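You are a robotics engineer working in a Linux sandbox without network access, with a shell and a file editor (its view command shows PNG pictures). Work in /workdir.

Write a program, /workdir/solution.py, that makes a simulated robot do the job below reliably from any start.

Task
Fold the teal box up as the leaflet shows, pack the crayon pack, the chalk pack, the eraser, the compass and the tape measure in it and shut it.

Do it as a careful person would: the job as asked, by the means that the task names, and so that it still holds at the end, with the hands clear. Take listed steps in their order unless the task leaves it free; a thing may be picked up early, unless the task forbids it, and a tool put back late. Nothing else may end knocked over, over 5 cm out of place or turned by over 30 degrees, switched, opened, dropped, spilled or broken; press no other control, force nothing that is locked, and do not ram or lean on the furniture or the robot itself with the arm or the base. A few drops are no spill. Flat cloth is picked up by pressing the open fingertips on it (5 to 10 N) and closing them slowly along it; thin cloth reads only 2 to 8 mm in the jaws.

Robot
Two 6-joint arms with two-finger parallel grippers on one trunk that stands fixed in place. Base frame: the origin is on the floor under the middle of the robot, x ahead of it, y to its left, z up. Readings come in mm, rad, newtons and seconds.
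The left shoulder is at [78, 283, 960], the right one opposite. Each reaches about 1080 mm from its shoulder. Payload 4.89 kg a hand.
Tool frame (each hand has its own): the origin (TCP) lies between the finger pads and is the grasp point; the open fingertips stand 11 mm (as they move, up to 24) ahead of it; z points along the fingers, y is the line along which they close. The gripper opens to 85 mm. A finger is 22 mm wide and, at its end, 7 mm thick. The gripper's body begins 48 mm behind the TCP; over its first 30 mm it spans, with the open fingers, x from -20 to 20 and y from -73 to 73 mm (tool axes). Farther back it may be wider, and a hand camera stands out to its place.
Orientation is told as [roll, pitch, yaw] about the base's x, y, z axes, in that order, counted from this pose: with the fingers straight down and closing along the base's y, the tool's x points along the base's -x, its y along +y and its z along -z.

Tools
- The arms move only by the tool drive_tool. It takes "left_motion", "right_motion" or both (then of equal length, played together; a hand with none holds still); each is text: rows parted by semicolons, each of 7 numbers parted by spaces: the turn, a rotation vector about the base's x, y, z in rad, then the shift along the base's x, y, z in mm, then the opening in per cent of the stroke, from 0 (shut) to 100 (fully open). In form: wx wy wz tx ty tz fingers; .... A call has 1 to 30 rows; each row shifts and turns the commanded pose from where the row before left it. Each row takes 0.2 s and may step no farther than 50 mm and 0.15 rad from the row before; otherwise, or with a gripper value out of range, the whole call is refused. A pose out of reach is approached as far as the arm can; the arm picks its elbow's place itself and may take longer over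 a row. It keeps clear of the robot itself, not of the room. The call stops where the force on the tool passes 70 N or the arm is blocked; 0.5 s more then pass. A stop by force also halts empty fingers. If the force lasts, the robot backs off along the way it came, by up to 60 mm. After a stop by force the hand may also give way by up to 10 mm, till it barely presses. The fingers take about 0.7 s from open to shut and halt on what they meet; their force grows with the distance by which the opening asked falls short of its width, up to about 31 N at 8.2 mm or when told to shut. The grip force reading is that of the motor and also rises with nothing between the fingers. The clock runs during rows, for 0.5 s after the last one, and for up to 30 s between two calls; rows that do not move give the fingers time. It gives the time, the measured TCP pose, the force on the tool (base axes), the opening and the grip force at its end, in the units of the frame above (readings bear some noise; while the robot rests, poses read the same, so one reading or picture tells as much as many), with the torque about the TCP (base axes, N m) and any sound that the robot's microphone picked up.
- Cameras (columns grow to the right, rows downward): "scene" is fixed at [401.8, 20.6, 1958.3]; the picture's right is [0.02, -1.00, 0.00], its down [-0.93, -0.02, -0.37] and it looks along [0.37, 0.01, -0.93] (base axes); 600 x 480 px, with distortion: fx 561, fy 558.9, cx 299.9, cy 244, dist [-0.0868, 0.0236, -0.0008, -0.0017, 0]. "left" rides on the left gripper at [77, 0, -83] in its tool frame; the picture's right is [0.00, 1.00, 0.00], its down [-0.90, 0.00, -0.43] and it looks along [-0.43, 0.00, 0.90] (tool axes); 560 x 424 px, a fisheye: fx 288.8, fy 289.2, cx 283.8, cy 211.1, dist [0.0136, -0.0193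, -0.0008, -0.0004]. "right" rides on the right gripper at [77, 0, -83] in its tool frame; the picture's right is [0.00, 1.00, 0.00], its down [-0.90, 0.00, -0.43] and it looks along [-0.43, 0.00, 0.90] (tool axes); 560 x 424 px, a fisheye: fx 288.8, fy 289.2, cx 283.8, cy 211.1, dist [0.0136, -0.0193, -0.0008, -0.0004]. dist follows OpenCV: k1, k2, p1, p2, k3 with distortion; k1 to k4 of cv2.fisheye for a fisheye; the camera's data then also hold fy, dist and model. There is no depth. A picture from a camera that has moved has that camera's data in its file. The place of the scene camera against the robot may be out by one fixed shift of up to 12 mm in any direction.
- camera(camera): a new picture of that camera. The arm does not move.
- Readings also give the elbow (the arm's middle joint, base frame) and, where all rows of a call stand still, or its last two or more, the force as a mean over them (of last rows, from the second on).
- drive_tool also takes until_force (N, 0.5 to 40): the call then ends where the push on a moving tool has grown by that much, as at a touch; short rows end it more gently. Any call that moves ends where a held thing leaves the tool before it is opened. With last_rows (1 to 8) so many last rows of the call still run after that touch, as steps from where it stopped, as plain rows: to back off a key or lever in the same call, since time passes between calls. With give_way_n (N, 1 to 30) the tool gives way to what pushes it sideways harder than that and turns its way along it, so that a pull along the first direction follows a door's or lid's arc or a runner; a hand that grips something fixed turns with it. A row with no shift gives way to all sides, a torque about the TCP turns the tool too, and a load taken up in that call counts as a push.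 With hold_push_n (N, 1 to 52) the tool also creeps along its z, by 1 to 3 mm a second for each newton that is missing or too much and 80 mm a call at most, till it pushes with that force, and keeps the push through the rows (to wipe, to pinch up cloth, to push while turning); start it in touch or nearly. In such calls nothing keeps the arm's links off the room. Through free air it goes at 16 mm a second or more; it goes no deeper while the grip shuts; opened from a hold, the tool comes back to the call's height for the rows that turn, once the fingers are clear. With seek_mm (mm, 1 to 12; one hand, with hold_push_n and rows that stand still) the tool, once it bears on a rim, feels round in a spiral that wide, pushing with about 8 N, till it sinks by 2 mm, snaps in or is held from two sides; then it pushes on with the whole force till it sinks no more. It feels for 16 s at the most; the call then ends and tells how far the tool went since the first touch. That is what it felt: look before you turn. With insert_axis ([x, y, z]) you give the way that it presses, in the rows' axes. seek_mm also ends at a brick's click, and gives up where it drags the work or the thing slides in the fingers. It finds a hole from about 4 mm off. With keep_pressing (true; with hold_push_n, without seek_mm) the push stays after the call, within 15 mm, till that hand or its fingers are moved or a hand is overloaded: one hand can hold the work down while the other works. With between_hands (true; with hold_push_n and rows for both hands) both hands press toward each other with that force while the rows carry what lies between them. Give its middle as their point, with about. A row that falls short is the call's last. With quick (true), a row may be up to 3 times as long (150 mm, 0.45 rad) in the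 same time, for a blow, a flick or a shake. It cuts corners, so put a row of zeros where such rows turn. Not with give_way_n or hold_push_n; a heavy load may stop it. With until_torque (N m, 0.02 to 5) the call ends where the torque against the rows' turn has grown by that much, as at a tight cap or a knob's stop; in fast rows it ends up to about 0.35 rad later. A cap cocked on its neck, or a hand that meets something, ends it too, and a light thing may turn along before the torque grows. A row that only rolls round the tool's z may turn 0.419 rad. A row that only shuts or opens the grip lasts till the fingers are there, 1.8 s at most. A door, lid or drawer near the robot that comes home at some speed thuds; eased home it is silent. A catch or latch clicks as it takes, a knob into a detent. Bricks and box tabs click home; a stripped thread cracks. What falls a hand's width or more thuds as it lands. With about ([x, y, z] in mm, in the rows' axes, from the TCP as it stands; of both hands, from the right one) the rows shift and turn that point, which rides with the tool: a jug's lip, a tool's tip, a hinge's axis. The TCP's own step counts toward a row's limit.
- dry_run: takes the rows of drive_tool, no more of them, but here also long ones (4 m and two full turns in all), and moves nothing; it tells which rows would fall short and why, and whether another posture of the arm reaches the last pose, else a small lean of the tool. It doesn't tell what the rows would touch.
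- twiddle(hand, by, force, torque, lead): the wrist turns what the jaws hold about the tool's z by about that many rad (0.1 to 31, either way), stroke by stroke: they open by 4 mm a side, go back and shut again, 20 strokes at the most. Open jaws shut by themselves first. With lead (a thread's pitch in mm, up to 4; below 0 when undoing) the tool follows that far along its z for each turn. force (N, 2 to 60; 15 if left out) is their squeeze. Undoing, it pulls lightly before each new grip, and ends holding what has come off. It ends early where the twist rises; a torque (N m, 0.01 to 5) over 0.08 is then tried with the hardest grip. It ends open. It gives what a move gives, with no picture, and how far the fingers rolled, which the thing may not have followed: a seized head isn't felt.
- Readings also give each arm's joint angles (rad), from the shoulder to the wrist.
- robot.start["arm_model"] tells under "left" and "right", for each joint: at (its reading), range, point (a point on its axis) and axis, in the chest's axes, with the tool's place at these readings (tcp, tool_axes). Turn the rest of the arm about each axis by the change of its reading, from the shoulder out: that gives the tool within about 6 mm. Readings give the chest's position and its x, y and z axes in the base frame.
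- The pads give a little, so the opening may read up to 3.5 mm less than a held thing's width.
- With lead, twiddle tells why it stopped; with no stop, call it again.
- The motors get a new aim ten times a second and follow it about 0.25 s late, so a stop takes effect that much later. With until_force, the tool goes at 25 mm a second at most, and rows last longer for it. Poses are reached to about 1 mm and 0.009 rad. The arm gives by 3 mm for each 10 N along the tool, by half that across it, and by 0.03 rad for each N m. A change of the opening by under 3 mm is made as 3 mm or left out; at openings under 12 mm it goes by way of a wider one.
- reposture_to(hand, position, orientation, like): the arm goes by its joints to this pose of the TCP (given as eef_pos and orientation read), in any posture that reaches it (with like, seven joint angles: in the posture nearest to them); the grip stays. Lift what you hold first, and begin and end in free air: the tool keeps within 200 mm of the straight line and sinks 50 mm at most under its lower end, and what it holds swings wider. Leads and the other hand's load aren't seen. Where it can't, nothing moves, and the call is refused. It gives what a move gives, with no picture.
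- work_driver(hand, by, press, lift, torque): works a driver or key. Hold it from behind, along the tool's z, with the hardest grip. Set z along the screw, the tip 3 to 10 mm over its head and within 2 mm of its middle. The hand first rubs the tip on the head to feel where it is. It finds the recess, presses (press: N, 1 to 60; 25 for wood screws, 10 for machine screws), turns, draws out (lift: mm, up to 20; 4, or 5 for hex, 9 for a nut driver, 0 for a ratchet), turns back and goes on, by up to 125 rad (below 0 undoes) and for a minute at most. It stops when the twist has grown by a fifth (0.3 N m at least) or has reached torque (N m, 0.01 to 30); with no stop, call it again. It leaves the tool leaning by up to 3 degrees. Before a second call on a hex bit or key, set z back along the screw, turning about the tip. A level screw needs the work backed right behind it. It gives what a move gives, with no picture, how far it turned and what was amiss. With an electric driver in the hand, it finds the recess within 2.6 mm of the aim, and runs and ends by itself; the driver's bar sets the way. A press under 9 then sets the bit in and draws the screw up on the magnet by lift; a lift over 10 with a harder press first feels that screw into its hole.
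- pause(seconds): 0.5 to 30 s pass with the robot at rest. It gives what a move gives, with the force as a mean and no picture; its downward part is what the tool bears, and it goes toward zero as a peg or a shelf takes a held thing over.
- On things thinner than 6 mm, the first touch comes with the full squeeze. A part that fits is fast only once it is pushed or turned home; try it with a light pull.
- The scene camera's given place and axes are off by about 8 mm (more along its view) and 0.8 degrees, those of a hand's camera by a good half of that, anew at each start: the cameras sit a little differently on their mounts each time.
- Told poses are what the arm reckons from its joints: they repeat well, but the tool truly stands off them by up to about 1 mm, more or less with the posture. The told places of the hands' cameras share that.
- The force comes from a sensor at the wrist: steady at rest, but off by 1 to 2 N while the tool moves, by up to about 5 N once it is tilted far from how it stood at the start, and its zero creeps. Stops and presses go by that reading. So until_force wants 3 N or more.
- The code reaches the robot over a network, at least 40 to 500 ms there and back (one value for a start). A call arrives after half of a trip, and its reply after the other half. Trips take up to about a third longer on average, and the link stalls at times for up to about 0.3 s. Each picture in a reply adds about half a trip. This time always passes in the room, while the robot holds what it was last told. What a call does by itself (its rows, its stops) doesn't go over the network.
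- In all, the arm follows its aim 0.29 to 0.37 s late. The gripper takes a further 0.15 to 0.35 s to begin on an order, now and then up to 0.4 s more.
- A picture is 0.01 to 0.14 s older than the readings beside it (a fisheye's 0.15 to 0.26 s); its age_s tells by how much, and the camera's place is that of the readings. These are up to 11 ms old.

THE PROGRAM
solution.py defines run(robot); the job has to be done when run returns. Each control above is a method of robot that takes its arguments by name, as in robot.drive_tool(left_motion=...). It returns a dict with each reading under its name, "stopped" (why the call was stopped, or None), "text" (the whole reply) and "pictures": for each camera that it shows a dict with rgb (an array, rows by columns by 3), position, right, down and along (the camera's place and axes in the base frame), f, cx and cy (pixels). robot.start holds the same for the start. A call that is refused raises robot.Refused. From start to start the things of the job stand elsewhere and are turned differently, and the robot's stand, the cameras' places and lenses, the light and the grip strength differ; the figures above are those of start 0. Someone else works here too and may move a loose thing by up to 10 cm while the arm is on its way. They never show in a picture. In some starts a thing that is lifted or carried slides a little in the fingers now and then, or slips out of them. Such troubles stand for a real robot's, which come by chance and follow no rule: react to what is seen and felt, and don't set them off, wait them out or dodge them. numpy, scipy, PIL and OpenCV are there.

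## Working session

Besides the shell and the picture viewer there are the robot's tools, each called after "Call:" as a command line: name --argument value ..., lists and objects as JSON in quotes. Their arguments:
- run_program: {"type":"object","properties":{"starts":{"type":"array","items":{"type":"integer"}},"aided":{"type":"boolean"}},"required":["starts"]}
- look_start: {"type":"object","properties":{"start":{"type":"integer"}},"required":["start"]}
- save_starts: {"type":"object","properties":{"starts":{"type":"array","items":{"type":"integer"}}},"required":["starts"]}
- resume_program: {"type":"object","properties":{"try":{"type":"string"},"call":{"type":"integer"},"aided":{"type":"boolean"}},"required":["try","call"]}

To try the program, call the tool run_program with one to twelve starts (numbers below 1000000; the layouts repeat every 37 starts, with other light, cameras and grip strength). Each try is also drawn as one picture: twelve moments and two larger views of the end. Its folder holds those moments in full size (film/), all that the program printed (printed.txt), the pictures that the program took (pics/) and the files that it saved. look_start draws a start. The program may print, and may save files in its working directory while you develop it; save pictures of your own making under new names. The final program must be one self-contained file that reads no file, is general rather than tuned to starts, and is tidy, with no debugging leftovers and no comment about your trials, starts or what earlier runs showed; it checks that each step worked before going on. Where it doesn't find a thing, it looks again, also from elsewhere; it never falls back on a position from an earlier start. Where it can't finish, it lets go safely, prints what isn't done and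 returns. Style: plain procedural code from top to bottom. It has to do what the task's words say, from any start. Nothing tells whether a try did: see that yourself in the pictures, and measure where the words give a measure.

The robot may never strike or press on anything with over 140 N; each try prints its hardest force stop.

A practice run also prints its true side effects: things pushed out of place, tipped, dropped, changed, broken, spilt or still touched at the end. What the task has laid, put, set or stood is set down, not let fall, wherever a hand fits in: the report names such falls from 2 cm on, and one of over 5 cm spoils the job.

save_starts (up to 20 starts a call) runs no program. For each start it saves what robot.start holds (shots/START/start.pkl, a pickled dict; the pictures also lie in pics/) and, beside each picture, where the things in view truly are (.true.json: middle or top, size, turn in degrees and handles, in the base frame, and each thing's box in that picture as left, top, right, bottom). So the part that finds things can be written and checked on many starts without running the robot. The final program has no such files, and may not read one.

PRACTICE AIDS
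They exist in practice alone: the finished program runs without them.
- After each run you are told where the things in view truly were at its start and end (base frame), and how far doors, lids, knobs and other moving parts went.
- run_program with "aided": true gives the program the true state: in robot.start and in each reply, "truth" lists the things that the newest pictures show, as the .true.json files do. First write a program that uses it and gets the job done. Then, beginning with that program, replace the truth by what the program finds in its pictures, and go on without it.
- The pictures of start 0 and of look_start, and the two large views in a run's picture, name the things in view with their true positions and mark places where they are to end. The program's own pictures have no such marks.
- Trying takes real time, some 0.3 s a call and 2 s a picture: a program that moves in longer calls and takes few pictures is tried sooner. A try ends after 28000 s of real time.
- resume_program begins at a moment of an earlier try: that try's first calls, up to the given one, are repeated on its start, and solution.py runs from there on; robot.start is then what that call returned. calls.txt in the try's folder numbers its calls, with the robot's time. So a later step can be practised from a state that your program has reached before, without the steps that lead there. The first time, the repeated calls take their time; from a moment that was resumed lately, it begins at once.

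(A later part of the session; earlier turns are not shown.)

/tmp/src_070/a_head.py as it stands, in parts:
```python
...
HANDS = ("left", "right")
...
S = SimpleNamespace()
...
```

Call:
run_program --starts '[59,60,61,62,63,64,65,66,67,68,69,70]'

```text
start 59: the program ran to its end; ended at 250 s after 112 calls; force stops 3, the hardest at 70 N; side effects: none; picture: runs/070_start59/film.png
truly, at the start (base frame, mm): teal box middle [753.0, 11.0, 741.0], turned 3.0 degrees; crayon pack middle [854.0, 449.0, 749.0], turned -134.0 degrees; teal box inside top [753.0, 12.0, 743.0], turned 3.0 degrees; chalk pack middle [721.0, 408.0, 750.0], turned -130.0 degrees; eraser middle [767.0, -336.0, 748.0], turned 83.0 degrees; compass middle [845.0, -282.0, 748.0], turned -134.0 degrees; tape measure middle [742.0, -247.0, 749.0], turned -87.0 degrees; teal box left lid wing middle [627.0, 203.0, 741.0], turned to 0.0 degrees (shut 90.0, open 0.0); teal box left back ear middle [622.0, 104.0, 741.0], turned to 0.0 degrees (shut 90.0, open 0.0); teal box inner wall middle [761.0, -144.0, 741.0], turned to -0.0 degrees (shut 90.0, open 0.0); teal box lid middle [742.0, 207.0, 741.0], turned to 0.0 degrees (shut 90.0, open 0.0); teal box lid flap middle [737.0, 298.0, 741.0], turned to 0.0 degrees (shut 90.0, open 0.0); teal box wall top middle [760.0, -117.0, 741.0], turned to -0.0 degrees (shut 90.0, open 0.0); teal box left side middle [627.0, 4.0, 741.0], turned to 0.0 degrees (shut 90.0, open 0.0); teal box back wall middle [747.0, 111.0, 741.0], turned to -0.0 degrees (shut 90.0, open 0.0); teal box left front ear middle [633.0, -98.0, 741.0], turned to -0.0 degrees (shut 90.0, open 0.0)
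truly, at the end (base frame, mm): teal box middle [766.0, 13.0, 742.0], turned -1.0 degrees; crayon pack middle [854.0, 449.0, 749.0], turned -134.0 degrees; teal box inside top [766.0, 15.0, 743.0], turned -1.0 degrees; chalk pack middle [721.0, 408.0, 750.0], turned -130.0 degrees; eraser middle [767.0, -336.0, 748.0], turned 83.0 degrees; compass middle [845.0, -282.0, 748.0], turned -134.0 degrees; tape measure middle [742.0, -247.0, 749.0], turned -87.0 degrees; teal box left lid wing middle [655.0, 215.0, 742.0], turned to 0.0 degrees (shut 90.0, open 0.0)
truly, parts that move: teal box left lid wing turns from 90 (shut) to 0 (open) degrees: 0 at the start, 0 to 0 on the way, 0 at the end; teal box left back ear turns from 90 (shut) to 0 (open) degrees: 0 at the start, 0 to 0.1 on the way, 0.1 at the end; teal box inner wall turns from 90 (shut) to 0 (open) degrees: -0 at the start, -0 to -0 on the way, -0 at the end; teal box lid turns from 90 (shut) to 0 (open) degrees: 0 at the start, 0 to 0 on the way, 0 at the end; teal box lid flap turns from 90 (shut) to 0 (open) degrees: 0 at the start, 0 to 0 on the way, -0 at the end; teal box wall top turns from 90 (shut) to 0 (open) degrees: -0 at the start, -0 to -0 on the way, -0 at the end; teal box left side turns from 90 (shut) to 0 (open) degrees: 0 at the start, 0 to 0.3 on the way, 0 at the end; teal box back wall turns from 90 (shut) to 0 (open) degrees: -0 at the start, -0 to 0.1 on the way, 0 at the end
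Trouble in folding the sides: stopped in row 5 (right hand): the force on the tool passed its limit at 70 N (the readings are from after the stop); the commanded pose is now the measured one.
Trouble in folding the sides: stopped in row 5 (right hand): the force on the tool passed its limit at 70 N (the readings are from after the stop); the commanded pose is now the measured one.
Trouble in folding the sides: stopped in row 5 (right hand): the force on the tool passed its limit at 70 N (the readings are from after the stop); the commanded pose is now the measured one.
Not done: folding the sides; folding the ears; rolling the front wall over; folding the lid's wings and flap; packing; shutting the lid

start 60: the program ran to its end; ended at 844 s after 386 calls; force stops 0; side effects: none; picture: runs/070_start60/film.png
truly, at the start (base frame, mm): teal box middle [810.0, 6.0, 741.0], turned 1.0 degrees; crayon pack middle [823.0, 399.0, 749.0], turned -171.0 degrees; teal box inside top [810.0, 8.0, 743.0], turned 1.0 degrees; chalk pack middle [713.0, 484.0, 750.0], turned -118.0 degrees; eraser middle [712.0, -274.0, 748.0], turned 18.0 degrees; compass middle [861.0, -241.0, 748.0], turned -72.0 degrees; tape measure middle [807.0, -368.0, 749.0], turned 76.0 degrees; teal box left front ear middle [687.0, -98.0, 741.0], turned to -0.0 degrees (shut 90.0, open 0.0); teal box left lid wing middle [691.0, 203.0, 741.0], turned to 0.0 degrees (shut 90.0, open 0.0); teal box inner wall middle [813.0, -149.0, 741.0], turned to -0.0 degrees (shut 90.0, open 0.0); teal box wall top middle [813.0, -122.0, 741.0], turned to -0.0 degrees (shut 90.0, open 0.0); teal box front wall middle [812.0, -94.0, 741.0], turned to -0.0 degrees (shut 90.0, open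 0.0); teal box left back ear middle [682.0, 104.0, 741.0], turned to 0.0 degrees (shut 90.0, open 0.0); teal box left side middle [684.0, 4.0, 741.0], turned to 0.0 degrees (shut 90.0, open 0.0); teal box lid flap middle [804.0, 294.0, 741.0], turned to 0.0 degrees (shut 90.0, open 0.0); teal box lid middle [806.0, 203.0, 741.0], turned to 0.0 degrees (shut 90.0, open 0.0)
truly, at the end (base frame, mm): teal box middle [784.0, -21.0, 741.0], turned -1.0 degrees; crayon pack middle [745.0, 26.0, 752.0], turned 179.0 degrees; teal box inside top [784.0, -19.0, 743.0], turned -1.0 degrees; chalk pack middle [751.0, -33.0, 753.0], turned 179.0 degrees; eraser middle [767.0, -71.0, 751.0], turned 179.0 degrees; compass middle [827.0, 20.0, 751.0], turned -58.0 degrees; tape measure middle [836.0, -37.0, 752.0], turned 29.0 degrees
truly, parts that move: teal box left front ear turns from 90 (shut) to 0 (open) degrees: -0 at the start, -30.9 to 150.3 on the way, 89.6 at the end; teal box left lid wing turns from 90 (shut) to 0 (open) degrees: 0 at the start, 0 to 158.1 on the way, 93.1 at the end; teal box inner wall turns from 90 (shut) to 0 (open) degrees: -0 at the start, -0 to 139.1 on the way, 87.6 at the end; teal box wall top turns from 90 (shut) to 0 (open) degrees: -0 at the start, -0 to 95.1 on the way, 92.1 at the end; teal box front wall turns from 90 (shut) to 0 (open) degrees: -0 at the start, -0.2 to 90.7 on the way, 89.4 at the end; teal box left back ear turns from 90 (shut) to 0 (open) degrees: 0 at the start, -30.8 to 148.6 on the way, 89.4 at the end; teal box left side turns from 90 (shut) to 0 (open) degrees: 0 at the start, 0 to 147.4 on the way, 90 at the end; teal box lid flap turns from 90 (shut) to 0 (open) degrees: 0 at the start, 0 to 102.8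 on the way, 85.8 at the end
The box is folded, packed and shut.

start 61: the program ran to its end; ended at 770 s after 386 calls; force stops 0; side effects: none; picture: runs/070_start61/film.png
truly, at the start (base frame, mm): teal box middle [758.0, -58.0, 741.0], turned 17.0 degrees; crayon pack middle [744.0, 351.0, 749.0], turned -102.0 degrees; teal box inside top [757.0, -56.0, 743.0], turned 17.0 degrees; chalk pack middle [843.0, 357.0, 750.0], turned -136.0 degrees; eraser middle [907.0, -288.0, 748.0], turned -61.0 degrees; compass middle [772.0, -298.0, 748.0], turned 43.0 degrees; tape measure middle [795.0, -397.0, 749.0], turned -51.0 degrees; teal box lid middle [701.0, 130.0, 741.0], turned to -0.0 degrees (shut 90.0, open 0.0); teal box lid flap middle [675.0, 218.0, 741.0], turned to 0.0 degrees (shut 90.0, open 0.0); teal box left front ear middle [667.0, -192.0, 741.0], turned to -0.0 degrees (shut 90.0, open 0.0); teal box left lid wing middle [590.0, 100.0, 741.0], turned to 0.0 degrees (shut 90.0, open 0.0); teal box back wall middle [729.0, 39.0, 741.0], turned to -0.0 degrees (shut 90.0, open 0.0); teal box right lid wing middle [811.0, 166.0, 741.0], turned to 0.0 degrees (shut 90.0, open 0.0); teal box left back ear middle [609.0, 2.0, 741.0], turned to 0.0 degrees (shut 90.0, open 0.0); teal box inner wall middle [802.0, -206.0, 741.0], turned to -0.0 degrees (shut 90.0, open 0.0); teal box wall top middle [794.0, -180.0, 741.0], turned to -0.0 degrees (shut 90.0, open 0.0)
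truly, at the end (base frame, mm): teal box middle [752.0, -60.0, 741.0], turned 0.0 degrees; crayon pack middle [714.0, -15.0, 752.0], turned -180.0 degrees; teal box inside top [752.0, -59.0, 743.0], turned 0.0 degrees; chalk pack middle [718.0, -74.0, 753.0], turned -180.0 degrees; eraser middle [736.0, -107.0, 751.0], turned 0.0 degrees; compass middle [793.0, -19.0, 751.0], turned 58.0 degrees; tape measure middle [803.0, -76.0, 752.0], turned -95.0 degrees
truly, parts that move: teal box lid turns from 90 (shut) to 0 (open) degrees: -0 at the start, -0.4 to 93.6 on the way, 93.6 at the end; teal box lid flap turns from 90 (shut) to 0 (open) degrees: 0 at the start, 0 to 103.7 on the way, 85.8 at the end; teal box left front ear turns from 90 (shut) to 0 (open) degrees: -0 at the start, -42.4 to 151.7 on the way, 89.6 at the end; teal box left lid wing turns from 90 (shut) to 0 (open) degrees: 0 at the start, 0 to 159.9 on the way, 94.2 at the end; teal box back wall turns from 90 (shut) to 0 (open) degrees: -0 at the start, -0.9 to 90.5 on the way, 87.4 at the end; teal box right lid wing turns from 90 (shut) to 0 (open) degrees: 0 at the start, 0 to 160.6 on the way, 94.5 at the end; teal box left back ear turns from 90 (shut) to 0 (open) degrees: 0 at the start, -42.4 to 152.1 on the way, 89.4 at the end; teal box inner wall turns from 90 (shut) to 0 (open) degrees: -0 at the start, -0 to 137.6 on the way, 87.1 at the end
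The box is folded, packed and shut.

start 62: the program ran to its end; ended at 882 s after 387 calls; force stops 0; side effects: none; picture: runs/070_start62/film.png
truly, at the start (base frame, mm): teal box middle [801.0, -75.0, 741.0], turned -9.0 degrees; crayon pack middle [853.0, 316.0, 749.0], turned -6.0 degrees; teal box inside top [801.0, -73.0, 743.0], turned -9.0 degrees; chalk pack middle [717.0, 275.0, 750.0], turned -79.0 degrees; eraser middle [840.0, -519.0, 748.0], turned -164.0 degrees; compass middle [829.0, -389.0, 748.0], turned -156.0 degrees; tape measure middle [684.0, -358.0, 749.0], turned -6.0 degrees; teal box left lid wing middle [719.0, 140.0, 741.0], turned to 0.0 degrees (shut 90.0, open 0.0); teal box left back ear middle [693.0, 44.0, 741.0], turned to 0.0 degrees (shut 90.0, open 0.0); teal box left side middle [677.0, -55.0, 741.0], turned to 0.0 degrees (shut 90.0, open 0.0); teal box lid middle [832.0, 119.0, 741.0], turned to 0.0 degrees (shut 90.0, open 0.0); teal box back wall middle [817.0, 25.0, 741.0], turned to -0.0 degrees (shut 90.0, open 0.0); teal box inner wall middle [776.0, -228.0, 741.0], turned to -0.0 degrees (shut 90.0, open 0.0); teal box lid flap middle [846.0, 209.0, 741.0], turned to 0.0 degrees (shut 90.0, open 0.0); teal box wall top middle [781.0, -201.0, 741.0], turned to -0.0 degrees (shut 90.0, open 0.0); teal box left front ear middle [661.0, -156.0, 741.0], turned to -0.0 degrees (shut 90.0, open 0.0)
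truly, at the end (base frame, mm): teal box middle [781.0, -138.0, 741.0], turned 0.0 degrees; crayon pack middle [742.0, -90.0, 752.0], turned 1.0 degrees; teal box inside top [781.0, -136.0, 743.0], turned 0.0 degrees; chalk pack middle [747.0, -150.0, 753.0], turned 1.0 degrees; eraser middle [765.0, -188.0, 751.0], turned 0.0 degrees; compass middle [822.0, -97.0, 751.0], turned -125.0 degrees; tape measure middle [834.0, -154.0, 752.0], turned -51.0 degrees; teal box left front ear middle [709.0, -212.0, 766.0], turned to 89.6 degrees (shut 90.0, open 0.0)
truly, parts that move: teal box left lid wing turns from 90 (shut) to 0 (open) degrees: 0 at the start, 0 to 160.5 on the way, 94.6 at the end; teal box left back ear turns from 90 (shut) to 0 (open) degrees: 0 at the start, -40.2 to 148.7 on the way, 89.4 at the end; teal box left side turns from 90 (shut) to 0 (open) degrees: 0 at the start, 0 to 149.5 on the way, 90 at the end; teal box lid turns from 90 (shut) to 0 (open) degrees: 0 at the start, -0.4 to 93.2 on the way, 93.2 at the end; teal box back wall turns from 90 (shut) to 0 (open) degrees: -0 at the start, -1.1 to 90.5 on the way, 87.4 at the end; teal box inner wall turns from 90 (shut) to 0 (open) degrees: -0 at the start, -0 to 137.9 on the way, 87.7 at the end; teal box lid flap turns from 90 (shut) to 0 (open) degrees: 0 at the start, 0 to 104.4 on the way, 86 at the end; teal box wall top turns from 90 (shut) to 0 (open) degrees: -0 at the start, -0 to 95 on the way, 91.8 at the end
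The box is folded, packed and shut.

start 63: the program ran to its end; ended at 846 s after 380 calls; force stops 0; side effects: none; picture: runs/070_start63/film.png
truly, at the start (base frame, mm): teal box middle [759.0, -25.0, 741.0], turned -1.0 degrees; crayon pack middle [882.0, 387.0, 749.0], turned 144.0 degrees; teal box inside top [759.0, -23.0, 743.0], turned -1.0 degrees; chalk pack middle [690.0, 359.0, 750.0], turned -56.0 degrees; eraser middle [880.0, -433.0, 748.0], turned 82.0 degrees; compass middle [860.0, -322.0, 748.0], turned -115.0 degrees; tape measure middle [760.0, -320.0, 749.0], turned -52.0 degrees; teal box lid flap middle [762.0, 262.0, 741.0], turned to 0.0 degrees (shut 90.0, open 0.0); teal box left lid wing middle [646.0, 176.0, 741.0], turned to 0.0 degrees (shut 90.0, open 0.0); teal box lid middle [761.0, 171.0, 741.0], turned to 0.0 degrees (shut 90.0, open 0.0); teal box right lid wing middle [876.0, 173.0, 741.0], turned to 0.0 degrees (shut 90.0, open 0.0); teal box left back ear middle [634.0, 77.0, 741.0], turned to 0.0 degrees (shut 90.0, open 0.0); teal box back wall middle [760.0, 76.0, 741.0], turned to -0.0 degrees (shut 90.0, open 0.0); teal box right back ear middle [885.0, 73.0, 741.0], turned to 0.0 degrees (shut 90.0, open 0.0); box leaflet middle [1064.0, 299.0, 873.0], turned -90.0 degrees; teal box left side middle [633.0, -24.0, 741.0], turned to 0.0 degrees (shut 90.0, open 0.0)
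truly, at the end (base frame, mm): teal box middle [772.0, -29.0, 741.0], turned -1.0 degrees; crayon pack middle [733.0, 19.0, 752.0], turned 180.0 degrees; teal box inside top [772.0, -27.0, 743.0], turned -1.0 degrees; chalk pack middle [738.0, -40.0, 753.0], turned -1.0 degrees; eraser middle [756.0, -78.0, 751.0], turned 179.0 degrees; compass middle [813.0, 11.0, 751.0], turned -86.0 degrees; tape measure middle [823.0, -43.0, 752.0], turned -112.0 degrees
truly, parts that move: teal box lid flap turns from 90 (shut) to 0 (open) degrees: 0 at the start, 0 to 105.2 on the way, 87.1 at the end; teal box left lid wing turns from 90 (shut) to 0 (open) degrees: 0 at the start, 0 to 160.5 on the way, 94.7 at the end; teal box lid turns from 90 (shut) to 0 (open) degrees: 0 at the start, -0.4 to 92.3 on the way, 92.3 at the end; teal box right lid wing turns from 90 (shut) to 0 (open) degrees: 0 at the start, 0 to 160.3 on the way, 94.5 at the end; teal box left back ear turns from 90 (shut) to 0 (open) degrees: 0 at the start, -27.9 to 147.8 on the way, 89.4 at the end; teal box back wall turns from 90 (shut) to 0 (open) degrees: -0 at the start, -0.8 to 90.5 on the way, 87.4 at the end; teal box right back ear turns from 90 (shut) to 0 (open) degrees: 0 at the start, -27.9 to 150.1 on the way, 89.4 at the end; teal box left side turns from 90 (shut) to 0 (open) degrees: 0 at the start, 0 to 146.7 on the way, 89.5 at the end
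The box is folded, packed and shut.

start 64: the program ran to its end; ended at 802 s after 383 calls; force stops 0; side effects: none; picture: runs/070_start64/film.png
truly, at the start (base frame, mm): teal box middle [758.0, -26.0, 741.0], turned 5.0 degrees; crayon pack middle [735.0, 400.0, 749.0], turned 52.0 degrees; teal box inside top [758.0, -24.0, 743.0], turned 5.0 degrees; chalk pack middle [900.0, 449.0, 750.0], turned -164.0 degrees; eraser middle [778.0, -274.0, 748.0], turned 5.0 degrees; compass middle [910.0, -249.0, 748.0], turned -120.0 degrees; tape measure middle [811.0, -353.0, 749.0], turned 53.0 degrees; teal box left lid wing middle [626.0, 163.0, 741.0], turned to 0.0 degrees (shut 90.0, open 0.0); teal box left back ear middle [624.0, 63.0, 741.0], turned to 0.0 degrees (shut 90.0, open 0.0); teal box left front ear middle [642.0, -139.0, 741.0], turned to -0.0 degrees (shut 90.0, open 0.0); teal box lid middle [741.0, 170.0, 741.0], turned to 0.0 degrees (shut 90.0, open 0.0); teal box lid flap middle [733.0, 261.0, 741.0], turned to 0.0 degrees (shut 90.0, open 0.0); teal box back wall middle [749.0, 75.0, 741.0], turned to -0.0 degrees (shut 90.0, open 0.0); teal box left side middle [633.0, -37.0, 741.0], turned to 0.0 degrees (shut 90.0, open 0.0); teal box inner wall middle [772.0, -180.0, 741.0], turned to -0.0 degrees (shut 90.0, open 0.0); teal box wall top middle [770.0, -153.0, 741.0], turned to -0.0 degrees (shut 90.0, open 0.0)
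truly, at the end (base frame, mm): teal box middle [770.0, -28.0, 741.0], turned 0.0 degrees; crayon pack middle [732.0, 18.0, 752.0], turned 0.0 degrees; teal box inside top [770.0, -27.0, 743.0], turned 0.0 degrees; chalk pack middle [738.0, -41.0, 753.0], turned 179.0 degrees; eraser middle [755.0, -78.0, 751.0], turned -1.0 degrees; compass middle [812.0, 14.0, 751.0], turned -106.0 degrees; tape measure middle [824.0, -42.0, 752.0], turned 8.0 degrees
truly, parts that move: teal box left lid wing turns from 90 (shut) to 0 (open) degrees: 0 at the start, 0 to 157.9 on the way, 93.2 at the end; teal box left back ear turns from 90 (shut) to 0 (open) degrees: 0 at the start, -36.2 to 148.9 on the way, 89.4 at the end; teal box left front ear turns from 90 (shut) to 0 (open) degrees: -0 at the start, -36.3 to 151.7 on the way, 89.6 at the end; teal box lid turns from 90 (shut) to 0 (open) degrees: 0 at the start, -0.4 to 93 on the way, 93 at the end; teal box lid flap turns from 90 (shut) to 0 (open) degrees: 0 at the start, 0 to 105.5 on the way, 86.4 at the end; teal box back wall turns from 90 (shut) to 0 (open) degrees: -0 at the start, -0.9 to 90.5 on the way, 87.4 at the end; teal box left side turns from 90 (shut) to 0 (open) degrees: 0 at the start, 0 to 148.6 on the way, 89.5 at the end; teal box inner wall turns from 90 (shut) to 0 (open) degrees: -0 at the start, -0 to 137.7 on the way, 88.5 at the end
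The box is folded, packed and shut.

start 65: the program ran to its end; ended at 1017 s after 426 calls; force stops 0; side effects: none; picture: runs/070_start65/film.png
truly, at the start (base frame, mm): teal box middle [788.0, -39.0, 741.0], turned 24.0 degrees; crayon pack middle [896.0, 328.0, 749.0], turned 113.0 degrees; teal box inside top [787.0, -38.0, 743.0], turned 24.0 degrees; chalk pack middle [791.0, 419.0, 750.0], turned 30.0 degrees; eraser middle [853.0, -353.0, 748.0], turned -103.0 degrees; compass middle [877.0, -279.0, 748.0], turned -85.0 degrees; tape measure middle [938.0, -413.0, 749.0], turned 49.0 degrees; teal box lid flap middle [671.0, 224.0, 741.0], turned to 0.0 degrees (shut 90.0, open 0.0); teal box left lid wing middle [602.0, 96.0, 741.0], turned to 0.0 degrees (shut 90.0, open 0.0); teal box lid middle [708.0, 140.0, 741.0], turned to -0.0 degrees (shut 90.0, open 0.0); teal box left front ear middle [714.0, -184.0, 741.0], turned to -0.0 degrees (shut 90.0, open 0.0); teal box left back ear middle [632.0, 2.0, 741.0], turned to 0.0 degrees (shut 90.0, open 0.0); teal box back wall middle [747.0, 53.0, 741.0], turned to -0.0 degrees (shut 90.0, open 0.0); teal box right lid wing middle [812.0, 190.0, 741.0], turned to 0.0 degrees (shut 90.0, open 0.0); teal box left side middle [673.0, -90.0, 741.0], turned to 0.0 degrees (shut 90.0, open 0.0); teal box right back ear middle [862.0, 103.0, 741.0], turned to 0.0 degrees (shut 90.0, open 0.0)
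truly, at the end (base frame, mm): teal box middle [782.0, -32.0, 741.0], turned 0.0 degrees; crayon pack middle [743.0, 17.0, 752.0], turned 180.0 degrees; teal box inside top [782.0, -30.0, 743.0], turned 0.0 degrees; chalk pack middle [747.0, -43.0, 753.0], turned -1.0 degrees; eraser middle [766.0, -78.0, 751.0], turned -1.0 degrees; compass middle [824.0, 11.0, 751.0], turned -70.0 degrees; tape measure middle [833.0, -44.0, 752.0], turned -111.0 degrees
truly, parts that move: teal box lid flap turns from 90 (shut) to 0 (open) degrees: 0 at the start, 0 to 106.4 on the way, 85.8 at the end; teal box left lid wing turns from 90 (shut) to 0 (open) degrees: 0 at the start, 0 to 159.9 on the way, 94.4 at the end; teal box lid turns from 90 (shut) to 0 (open) degrees: -0 at the start, -0.3 to 93.3 on the way, 93.3 at the end; teal box left front ear turns from 90 (shut) to 0 (open) degrees: -0 at the start, -33 to 151.4 on the way, 89.6 at the end; teal box left back ear turns from 90 (shut) to 0 (open) degrees: 0 at the start, -32.9 to 149.2 on the way, 89.4 at the end; teal box back wall turns from 90 (shut) to 0 (open) degrees: -0 at the start, -0.5 to 90.5 on the way, 87.4 at the end; teal box right lid wing turns from 90 (shut) to 0 (open) degrees: 0 at the start, 0 to 164.5 on the way, 97.1 at the end; teal box left side turns from 90 (shut) to 0 (open) degrees: 0 at the start, 0 to 147.8 on the way, 89.7 at the end
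The box is folded, packed and shut.

start 66: the program ran to its end; ended at 823 s after 401 calls; force stops 0; side effects: none; picture: runs/070_start66/film.png
truly, at the start (base frame, mm): teal box middle [806.0, -138.0, 741.0], turned 6.0 degrees; crayon pack middle [784.0, 389.0, 749.0], turned -61.0 degrees; teal box inside top [805.0, -136.0, 743.0], turned 6.0 degrees; chalk pack middle [909.0, 292.0, 750.0], turned 63.0 degrees; eraser middle [809.0, -374.0, 748.0], turned -94.0 degrees; compass middle [887.0, -400.0, 748.0], turned -93.0 degrees; tape measure middle [727.0, -428.0, 749.0], turned 79.0 degrees; teal box lid flap middle [777.0, 148.0, 741.0], turned to 0.0 degrees (shut 90.0, open 0.0); teal box left lid wing middle [671.0, 49.0, 741.0], turned to 0.0 degrees (shut 90.0, open 0.0); teal box lid middle [786.0, 58.0, 741.0], turned to 0.0 degrees (shut 90.0, open 0.0); teal box left front ear middle [691.0, -252.0, 741.0], turned to -0.0 degrees (shut 90.0, open 0.0); teal box left side middle [681.0, -150.0, 741.0], turned to 0.0 degrees (shut 90.0, open 0.0); teal box left back ear middle [671.0, -50.0, 741.0], turned to 0.0 degrees (shut 90.0, open 0.0); teal box right lid wing middle [901.0, 72.0, 741.0], turned to 0.0 degrees (shut 90.0, open 0.0); teal box inner wall middle [821.0, -292.0, 741.0], turned to -0.0 degrees (shut 90.0, open 0.0); teal box wall top middle [818.0, -265.0, 741.0], turned to -0.0 degrees (shut 90.0, open 0.0)
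truly, at the end (base frame, mm): teal box middle [783.0, -43.0, 741.0], turned 0.0 degrees; crayon pack middle [742.0, 3.0, 752.0], turned -1.0 degrees; teal box inside top [783.0, -41.0, 743.0], turned 0.0 degrees; chalk pack middle [749.0, -55.0, 753.0], turned -1.0 degrees; eraser middle [769.0, -92.0, 751.0], turned 0.0 degrees; compass middle [825.0, -3.0, 751.0], turned -68.0 degrees; tape measure middle [834.0, -56.0, 752.0], turned 33.0 degrees
truly, parts that move: teal box lid flap turns from 90 (shut) to 0 (open) degrees: 0 at the start, 0 to 105.5 on the way, 85.8 at the end; teal box left lid wing turns from 90 (shut) to 0 (open) degrees: 0 at the start, 0 to 160.9 on the way, 94.9 at the end; teal box lid turns from 90 (shut) to 0 (open) degrees: 0 at the start, -0.4 to 93.3 on the way, 93.3 at the end; teal box left front ear turns from 90 (shut) to 0 (open) degrees: -0 at the start, -45.4 to 152.6 on the way, 89.6 at the end; teal box left side turns from 90 (shut) to 0 (open) degrees: 0 at the start, 0 to 150.8 on the way, 90.3 at the end; teal box left back ear turns from 90 (shut) to 0 (open) degrees: 0 at the start, -45.3 to 150.2 on the way, 89.4 at the end; teal box right lid wing turns from 90 (shut) to 0 (open) degrees: 0 at the start, 0 to 161.7 on the way, 95.2 at the end; teal box inner wall turns from 90 (shut) to 0 (open) degrees: -0 at the start, -0 to 138.3 on the way, 87.7 at the end
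The box is folded, packed and shut.

start 67: the program ran to its end; ended at 875 s after 399 calls; force stops 1, the hardest at 70 N; side effects: none; picture: runs/070_start67/film.png
truly, at the start (base frame, mm): teal box middle [814.0, 27.0, 741.0], turned -9.0 degrees; crayon pack middle [920.0, 521.0, 749.0], turned 121.0 degrees; teal box inside top [814.0, 28.0, 743.0], turned -9.0 degrees; chalk pack middle [877.0, 370.0, 750.0], turned 177.0 degrees; eraser middle [709.0, -222.0, 748.0], turned -34.0 degrees; compass middle [944.0, -231.0, 748.0], turned -59.0 degrees; tape measure middle [847.0, -272.0, 749.0], turned 98.0 degrees; teal box left lid wing middle [731.0, 242.0, 741.0], turned to 0.0 degrees (shut 90.0, open 0.0); teal box left back ear middle [706.0, 146.0, 741.0], turned to 0.0 degrees (shut 90.0, open 0.0); teal box left front ear middle [674.0, -55.0, 741.0], turned to -0.0 degrees (shut 90.0, open 0.0); teal box left side middle [690.0, 47.0, 741.0], turned to 0.0 degrees (shut 90.0, open 0.0); teal box lid middle [845.0, 221.0, 741.0], turned to 0.0 degrees (shut 90.0, open 0.0); teal box inner wall middle [789.0, -126.0, 741.0], turned to -0.0 degrees (shut 90.0, open 0.0); teal box back wall middle [830.0, 126.0, 741.0], turned to -0.0 degrees (shut 90.0, open 0.0); teal box wall top middle [794.0, -100.0, 741.0], turned to -0.0 degrees (shut 90.0, open 0.0); teal box lid flap middle [859.0, 311.0, 741.0], turned to 0.0 degrees (shut 90.0, open 0.0)
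truly, at the end (base frame, mm): teal box middle [786.0, 9.0, 741.0], turned -1.0 degrees; crayon pack middle [827.0, 56.0, 752.0], turned 179.0 degrees; teal box inside top [786.0, 10.0, 743.0], turned -1.0 degrees; chalk pack middle [819.0, -2.0, 753.0], turned 179.0 degrees; eraser middle [801.0, -40.0, 751.0], turned -2.0 degrees; compass middle [745.0, 54.0, 751.0], turned -105.0 degrees; tape measure middle [733.0, -3.0, 752.0], turned 126.0 degrees
truly, parts that move: teal box left lid wing turns from 90 (shut) to 0 (open) degrees: 0 at the start, 0 to 161.6 on the way, 95.3 at the end; teal box left back ear turns from 90 (shut) to 0 (open) degrees: 0 at the start, -36.9 to 148 on the way, 89.4 at the end; teal box left front ear turns from 90 (shut) to 0 (open) degrees: -0 at the start, -37 to 151.1 on the way, 89.6 at the end; teal box left side turns from 90 (shut) to 0 (open) degrees: 0 at the start, 0 to 148.7 on the way, 89.8 at the end; teal box lid turns from 90 (shut) to 0 (open) degrees: 0 at the start, -0.5 to 93 on the way, 93 at the end; teal box inner wall turns from 90 (shut) to 0 (open) degrees: -0 at the start, -0 to 139.9 on the way, 87 at the end; teal box back wall turns from 90 (shut) to 0 (open) degrees: -0 at the start, -0.5 to 90.5 on the way, 87.4 at the end; teal box wall top turns from 90 (shut) to 0 (open) degrees: -0 at the start, -0 to 95 on the way, 92.6 at the end
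Trouble in folding the sides: stopped in row 5 (right hand): the force on the tool passed its limit at 70 N (the readings are from after the stop); the commanded pose is now the measured one.
The box is folded, packed and shut.

start 68: the program ran to its end; ended at 794 s after 376 calls; force stops 0; side effects: none; picture: runs/070_start68/film.png
truly, at the start (base frame, mm): teal box middle [784.0, 133.0, 741.0], turned 21.0 degrees; crayon pack middle [873.0, 493.0, 749.0], turned -110.0 degrees; teal box inside top [783.0, 135.0, 743.0], turned 21.0 degrees; chalk pack middle [741.0, 526.0, 750.0], turned 52.0 degrees; eraser middle [785.0, -148.0, 748.0], turned -107.0 degrees; compass middle [898.0, -88.0, 748.0], turned 174.0 degrees; tape measure middle [836.0, -254.0, 749.0], turned -61.0 degrees; teal box left lid wing middle [604.0, 277.0, 741.0], turned to 0.0 degrees (shut 90.0, open 0.0); teal box left back ear middle [631.0, 181.0, 741.0], turned to 0.0 degrees (shut 90.0, open 0.0); teal box lid middle [713.0, 316.0, 741.0], turned to 0.0 degrees (shut 90.0, open 0.0); teal box lid flap middle [679.0, 401.0, 741.0], turned to 0.0 degrees (shut 90.0, open 0.0); teal box back wall middle [747.0, 227.0, 741.0], turned to -0.0 degrees (shut 90.0, open 0.0); teal box left front ear middle [704.0, -8.0, 741.0], turned to -0.0 degrees (shut 90.0, open 0.0); teal box left side middle [667.0, 88.0, 741.0], turned to 0.0 degrees (shut 90.0, open 0.0); teal box right lid wing middle [819.0, 361.0, 741.0], turned to 0.0 degrees (shut 90.0, open 0.0); teal box inner wall middle [840.0, -11.0, 741.0], turned to -0.0 degrees (shut 90.0, open 0.0)
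truly, at the end (base frame, mm): teal box middle [763.0, 107.0, 741.0], turned 0.0 degrees; crayon pack middle [802.0, 154.0, 752.0], turned 179.0 degrees; teal box inside top [763.0, 109.0, 743.0], turned 0.0 degrees; chalk pack middle [795.0, 95.0, 753.0], turned 0.0 degrees; eraser middle [776.0, 60.0, 751.0], turned 0.0 degrees; compass middle [721.0, 149.0, 751.0], turned 128.0 degrees; tape measure middle [710.0, 95.0, 752.0], turned -30.0 degrees; teal box left back ear middle [689.0, 181.0, 766.0], turned to 89.4 degrees (shut 90.0, open 0.0)
truly, parts that move: teal box left lid wing turns from 90 (shut) to 0 (open) degrees: 0 at the start, 0 to 157 on the way, 92.7 at the end; teal box left back ear turns from 90 (shut) to 0 (open) degrees: 0 at the start, -28.1 to 149.1 on the way, 89.4 at the end; teal box lid turns from 90 (shut) to 0 (open) degrees: 0 at the start, -0.4 to 93 on the way, 93 at the end; teal box lid flap turns from 90 (shut) to 0 (open) degrees: 0 at the start, 0 to 108.4 on the way, 86.5 at the end; teal box back wall turns from 90 (shut) to 0 (open) degrees: -0 at the start, -0.8 to 90.5 on the way, 87.4 at the end; teal box left front ear turns from 90 (shut) to 0 (open) degrees: -0 at the start, -28.2 to 152.5 on the way, 89.6 at the end; teal box left side turns from 90 (shut) to 0 (open) degrees: 0 at the start, 0 to 146.8 on the way, 89.3 at the end; teal box right lid wing turns from 90 (shut) to 0 (open) degrees: 0 at the start, 0 to 161.7 on the way, 95.3 at the end
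The box is folded, packed and shut.

start 69: the program ran to its end; ended at 858 s after 388 calls; force stops 0; side effects: none; picture: runs/070_start69/film.png
truly, at the start (base frame, mm): teal box middle [764.0, -13.0, 741.0], turned 16.0 degrees; crayon pack middle [831.0, 465.0, 749.0], turned 16.0 degrees; teal box inside top [763.0, -11.0, 743.0], turned 16.0 degrees; chalk pack middle [846.0, 338.0, 750.0], turned -95.0 degrees; eraser middle [698.0, -296.0, 748.0], turned -54.0 degrees; compass middle [713.0, -415.0, 748.0], turned 151.0 degrees; tape measure middle [888.0, -377.0, 749.0], turned -127.0 degrees; teal box lid flap middle [683.0, 263.0, 741.0], turned to 0.0 degrees (shut 90.0, open 0.0); teal box left front ear middle [672.0, -147.0, 741.0], turned to -0.0 degrees (shut 90.0, open 0.0); teal box lid middle [709.0, 175.0, 741.0], turned to 0.0 degrees (shut 90.0, open 0.0); teal box inner wall middle [807.0, -162.0, 741.0], turned to -0.0 degrees (shut 90.0, open 0.0); teal box wall top middle [799.0, -136.0, 741.0], turned to -0.0 degrees (shut 90.0, open 0.0); teal box right lid wing middle [819.0, 210.0, 741.0], turned to 0.0 degrees (shut 90.0, open 0.0); teal box front wall middle [792.0, -110.0, 741.0], turned to -0.0 degrees (shut 90.0, open 0.0); teal box left lid wing middle [597.0, 146.0, 741.0], turned to 0.0 degrees (shut 90.0, open 0.0); teal box back wall middle [736.0, 84.0, 741.0], turned to -0.0 degrees (shut 90.0, open 0.0)
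truly, at the end (base frame, mm): teal box middle [777.0, -38.0, 741.0], turned 0.0 degrees; crayon pack middle [738.0, 11.0, 752.0], turned 0.0 degrees; teal box inside top [777.0, -36.0, 743.0], turned 0.0 degrees; chalk pack middle [745.0, -49.0, 753.0], turned 0.0 degrees; eraser middle [764.0, -85.0, 751.0], turned 0.0 degrees; compass middle [819.0, 4.0, 751.0], turned -179.0 degrees; tape measure middle [826.0, -49.0, 752.0], turned -172.0 degrees
truly, parts that move: teal box lid flap turns from 90 (shut) to 0 (open) degrees: 0 at the start, 0 to 99.9 on the way, 86.1 at the end; teal box left front ear turns from 90 (shut) to 0 (open) degrees: -0 at the start, -46.7 to 151 on the way, 89.6 at the end; teal box lid turns from 90 (shut) to 0 (open) degrees: 0 at the start, -0.4 to 93 on the way, 93 at the end; teal box inner wall turns from 90 (shut) to 0 (open) degrees: -0 at the start, -0 to 138.5 on the way, 87.1 at the end; teal box wall top turns from 90 (shut) to 0 (open) degrees: -0 at the start, -0 to 95.1 on the way, 92.5 at the end; teal box right lid wing turns from 90 (shut) to 0 (open) degrees: 0 at the start, 0 to 163.5 on the way, 96.1 at the end; teal box front wall turns from 90 (shut) to 0 (open) degrees: -0 at the start, -0.1 to 90.7 on the way, 89.4 at the end; teal box left lid wing turns from 90 (shut) to 0 (open) degrees: 0 at the start, 0 to 159.3 on the way, 93.9 at the end
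The box is folded, packed and shut.

start 70: the program ran to its end; ended at 855 s after 406 calls; force stops 0; side effects: none; picture: runs/070_start70/film.png
truly, at the start (base frame, mm): teal box middle [750.0, 15.0, 741.0], turned 18.0 degrees; crayon pack middle [889.0, 405.0, 749.0], turned -164.0 degrees; teal box inside top [750.0, 17.0, 743.0], turned 18.0 degrees; chalk pack middle [709.0, 407.0, 750.0], turned -179.0 degrees; eraser middle [713.0, -405.0, 748.0], turned -89.0 degrees; compass middle [872.0, -387.0, 748.0], turned 49.0 degrees; tape measure middle [903.0, -222.0, 749.0], turned 115.0 degrees; teal box lid flap middle [660.0, 288.0, 741.0], turned to 0.0 degrees (shut 90.0, open 0.0); teal box lid middle [689.0, 202.0, 741.0], turned to -0.0 degrees (shut 90.0, open 0.0); teal box left lid wing middle [578.0, 168.0, 741.0], turned to 0.0 degrees (shut 90.0, open 0.0); teal box left front ear middle [663.0, -121.0, 741.0], turned to -0.0 degrees (shut 90.0, open 0.0); teal box right lid wing middle [797.0, 241.0, 741.0], turned to 0.0 degrees (shut 90.0, open 0.0); teal box back wall middle [719.0, 111.0, 741.0], turned to -0.0 degrees (shut 90.0, open 0.0); teal box left back ear middle [600.0, 71.0, 741.0], turned to 0.0 degrees (shut 90.0, open 0.0); teal box right back ear middle [838.0, 150.0, 741.0], turned to 0.0 degrees (shut 90.0, open 0.0); teal box inner wall middle [799.0, -132.0, 741.0], turned to -0.0 degrees (shut 90.0, open 0.0)
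truly, at the end (base frame, mm): teal box middle [766.0, -26.0, 741.0], turned 10.0 degrees; crayon pack middle [719.0, 13.0, 752.0], turned -170.0 degrees; teal box inside top [765.0, -25.0, 743.0], turned 10.0 degrees; chalk pack middle [734.0, -45.0, 753.0], turned -170.0 degrees; eraser middle [758.0, -76.0, 751.0], turned 9.0 degrees; compass middle [800.0, 22.0, 751.0], turned 88.0 degrees; tape measure middle [819.0, -31.0, 752.0], turned 64.0 degrees
truly, parts that move: teal box lid flap turns from 90 (shut) to 0 (open) degrees: 0 at the start, 0 to 109.9 on the way, 86.2 at the end; teal box lid turns from 90 (shut) to 0 (open) degrees: -0 at the start, -0.4 to 93.3 on the way, 93.3 at the end; teal box left lid wing turns from 90 (shut) to 0 (open) degrees: 0 at the start, 0 to 160 on the way, 94.5 at the end; teal box left front ear turns from 90 (shut) to 0 (open) degrees: -0 at the start, -27.9 to 163.1 on the way, 89.6 at the end; teal box right lid wing turns from 90 (shut) to 0 (open) degrees: 0 at the start, 0 to 164 on the way, 96.7 at the end; teal box back wall turns from 90 (shut) to 0 (open) degrees: -0 at the start, -0.7 to 90.5 on the way, 87.4 at the end; teal box left back ear turns from 90 (shut) to 0 (open) degrees: 0 at the start, -27.9 to 149.7 on the way, 89.4 at the end; teal box right back ear turns from 90 (shut) to 0 (open) degrees: 0 at the start, -51.8 to 149.4 on the way, 89.4 at the end
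The box is folded, packed and shut.
```

```bash
cd /workdir; sed -n 28,75p runs/070_start59/calls.txt | cut -c1-330; echo; grep -n "70 N\|limit" runs/070_start67/calls.txt | cut -c1-300
```

```text
28 59.8 s drive_tool
29 59.9 s camera
30 61.8 s drive_tool
31 63.1 s drive_tool
32 64.7 s drive_tool
33 65.6 s drive_tool
34 67.6 s drive_tool
35 70.8 s drive_tool
36 71.0 s camera
37 73.4 s drive_tool
38 74.8 s drive_tool
39 76.4 s drive_tool
40 77.3 s drive_tool
41 79.3 s drive_tool
42 81.0 s drive_tool
43 83.6 s drive_tool
44 84.8 s drive_tool
45 87.5 s drive_tool
46 87.7 s camera
47 90.1 s drive_tool
48 91.5 s drive_tool
49 93.2 s drive_tool
50 98.4 s drive_tool
51 109.0 s pause
52 111.8 s drive_tool
53 114.3 s drive_tool
54 114.5 s camera
55 118.9 s drive_tool
56 120.2 s drive_tool
57 122.0 s drive_tool
58 122.9 s drive_tool
59 124.9 s drive_tool
60 126.9 s drive_tool
61 130.1 s drive_tool
62 133.8 s drive_tool
63 135.0 s drive_tool
64 136.2 s drive_tool
65 138.3 s drive_tool
66 141.9 s drive_tool
67 142.1 s camera
68 148.2 s drive_tool
69 148.3 s camera
70 155.6 s drive_tool
71 160.1 s drive_tool
72 161.4 s drive_tool
73 163.0 s drive_tool
74 164.8 s drive_tool
75 166.7 s drive_tool
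```

```bash
cd /workdir; grep -B8 -A2 "limit at 70" runs/067_start51/log.txt | cut -c1-260 | head -30; grep -B8 -A2 "limit at 70" runs/062_start14/log.txt | cut -c1-260 | head -30; echo; for d in runs/066_start3[789] runs/066_start4[0-8]; do grep -m1 "press:" $d/log.txt | cut -c1-140; done
```

```text
 m52 113s bend:838 l[155.6  26.1 110.3] F[-0.1 -1.6 -0.6] o0.0 Fs=90 Ffe=-24 Fbe=-24 d(0.7,2.1,-0.1) 
 m53 116s fold:858 l[-16.7 124.8 238.9] F[ 0.2 -1.2  0.3] o0.0 Fs=90 Ffe=-24 d(0.7,2.1,-0.1) 
LOOK 54 116s fold:858 (753,110,0.2) d(0.1,1.7,-0.2) Fs=89 Ffe=-24 Fbe=-24
 m55 120s pry:812 l[-166.9   25.8  109.6] F[-0.1 -1.9 -0.2] o0.0 Fs=90 Ffe=-24 d(0.1,1.7,-0.2) 
 m56 122s feel_down:520 l[-166.7   26.    49.3] F[-0.2 -1.7  0.5] o0.0 Fs=90 Ffe=-24 d(0.1,1.7,-0.2) 
 m57 123s feel_down:521 l[-166.    25.8   29.1] F[ 0.5 -1.6 -0.3] o0.0 Fs=90 Ffe=-24 d(1.1,1.7,-0.2) 
 m58 124s pry:812 l[-166.    25.8   29.1] F[ 0.1 -1.6 -0.1] o0.0 Fs=90 Ffe=-24 d(1.1,1.7,-0.2) 
 m59 126s pry:814 l[-166.7   26.7   23.3] F[-1.3 -1.2  3.3] o0.0 Fs=90 Ffe=-24 d(1.1,1.7,-0.2) 
  !! pry:816  stopped in row 5 (right hand): the force on the tool passed its limit at 70 N (the readings are from after the stop)
 m60 128s pry:816 l[-156.6   26.6   23.4] F[-0.8 -2.2  3.2] o0.0 Fs=90 Ffe=-24 d(4.1,0.7,-0.2)  stopped in row 5 (right hand): the force on the tool passed its limit at 70 N (the readings are from after the stop)
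PRINT Trouble in folding the sides: stopped in row 5 (right hand): the force on the tool passed its limit at 70 N (the readings are from after the stop); the commanded pose is now the measured one.
WITHDRAW ['File "solution.py", line 816, in pry', 'File "solution.py", line 466, in go', 'File "solution.py", line 1576, in move', 'File "solution.py", line 456, in move']
 m62 131s withdraw:1481 l[-157.9   42.5   59.6] F[-0.4 -0.8 -0.8] o0.0 Fs=90 Ffe=-24 d(4.1,0.7,-0.2) 
 m53 111s bend:812 l[156.3  26.4 110.5] F[-0.4  0.3 -1.3] o0.0 Fs=87 Ffe=-13 Fbe=-13 d(0.3,0.6,-0.3) 
 m54 113s fold:832 l[-17.  124.7 239. ] F[ 0.   0.2 -0.4] o0.0 Fs=87 Ffe=-13 Fbe=-13 d(0.3,0.6,-0.3) 
LOOK 55 113s fold:832 (753,111,0.4) d(-0.4,0.8,-0.4) Fs=87 Ffe=-13 Fbe=-13
 m56 118s pry:786 l[-166.3   25.5  109.6] F[ 0.   0.6 -0.9] o0.0 Fs=87 Ffe=-13 d(-0.4,0.8,-0.4) 
 m57 119s feel_down:504 l[-165.7   26.3   50. ] F[-0.5  0.3 -0.1] o0.0 Fs=87 Ffe=-13 d(-0.4,0.8,-0.4) 
 m58 120s feel_down:505 l[-166.1   26.    30. ] F[-0.5  0.  -0.2] o0.0 Fs=87 Ffe=-13 d(-0.4,0.8,-0.4) 
 m59 121s pry:786 l[-166.1   26.    30. ] F[-0.5  0.1  0. ] o0.0 Fs=87 Ffe=-13 d(-0.4,0.8,-0.4) 
 m60 123s pry:788 l[-166.1   25.9   22.9] F[-0.2  0.6 -0.1] o0.0 Fs=87 Ffe=-13 d(-0.4,0.8,-0.4) 
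  !! pry:790 stops so far: 1, the hardest at 70 N stopped in row 5 (right hand): the force on the tool passed its limit at 70 N (the readings are from after the st
 m61 125s pry:790 l[-157.2   26.5   22.7] F[-1.  -0.3  3. ] o0.0 Fs=87 Ffe=-13 d(3.6,0.8,-0.4) stops so far: 1, the hardest at 70 N stopped in row 5 (right hand): the force on the tool passed its limit at 70 N (the readings are from after the st
PRINT Trouble in folding the sides: stopped in row 5 (right hand): the force on the tool passed its limit at 70 N (the readings are from after the stop); the commanded pose is now the measured one.
WITHDRAW ['File "solution.py", line 790, in pry', 'File "solution.py", line 450, in go', 'File "solution.py", line 1473, in move', 'File "solution.py", line 440, in move']
 m63 128s withdraw:1380 l[-158.7   43.    59.5] F[-0.3  0.2 -1.2] o0.0 Fs=87 Ffe=-13 d(3.6,0.8,-0.4) stops so far: 1, the hardest at 70 N

 m34 74s press:535 l[-9.5 27.8 24.2] F[-12.    3.1  43.4] o0.0  d(0.1,0.4,-0.1) 
 m34 80s press:535 r[-9.4 27.  23.6] F[-13.2   6.1  43.8] o0.0  d(1.0,0.2,-0.0) 
 m34 70s press:535 l[-9.4 27.7 23.3] F[-11.    4.4  44.8] o0.0  d(-0.6,1.2,-0.1) 
 m34 70s press:535 l[-10.   27.7  23.8] F[-13.6   3.1  44.1] o0.0  d(-0.6,0.0,-0.3) 
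 m64 145s press:535 l[-9.1 27.5 23.9] F[-13.7   2.6  42.8] o0.0  d(2.0,0.7,0.0) 
 m34 70s press:535 l[-9.9 27.9 23.9] F[-12.9   3.7  44.7] o0.0  d(0.4,0.6,0.0) 
 m34 79s press:535 l[-9.5 27.5 23. ] F[-12.7   3.2  42.7] o0.0  d(-0.1,0.9,-0.0) 
 m34 70s press:535 r[-10.2 -27.8  23.9] F[-14.1  -4.4  44.3] o0.0  d(-0.6,0.4,-0.1) 
 m34 67s press:535 r[ -9.9 -27.2  24.2] F[-13.4  -3.3  44.8] o0.0  d(0.1,1.5,-0.0) 
 m34 73s press:535 l[-10.1  26.9  23.9] F[-10.8   1.9  45.8] o0.0  d(-0.1,1.7,0.1) 
 m34 71s press:535 r[ -9.7 -27.7  23.6] F[-14.3  -2.9  43.7] o0.0  d(-0.3,0.3,-0.2) 
 m34 85s press:535 l[-9.3 28.1 23.8] F[-11.6   2.4  43.5] o0.0  d(0.3,1.6,0.0) 
```

```bash
cd /workdir; cat > dev/extra.py <<'EOF'
TRACE=('pry','press'); SPLIT=False
_wd=withdraw
def withdraw():
    log('TEXT',S.reply['text']); log('JOINTS',{h:S.reply[h+'_joint angles'] for h in HANDS}); _wd()
EOF
dev/b 1
```

```text
(no output)
```

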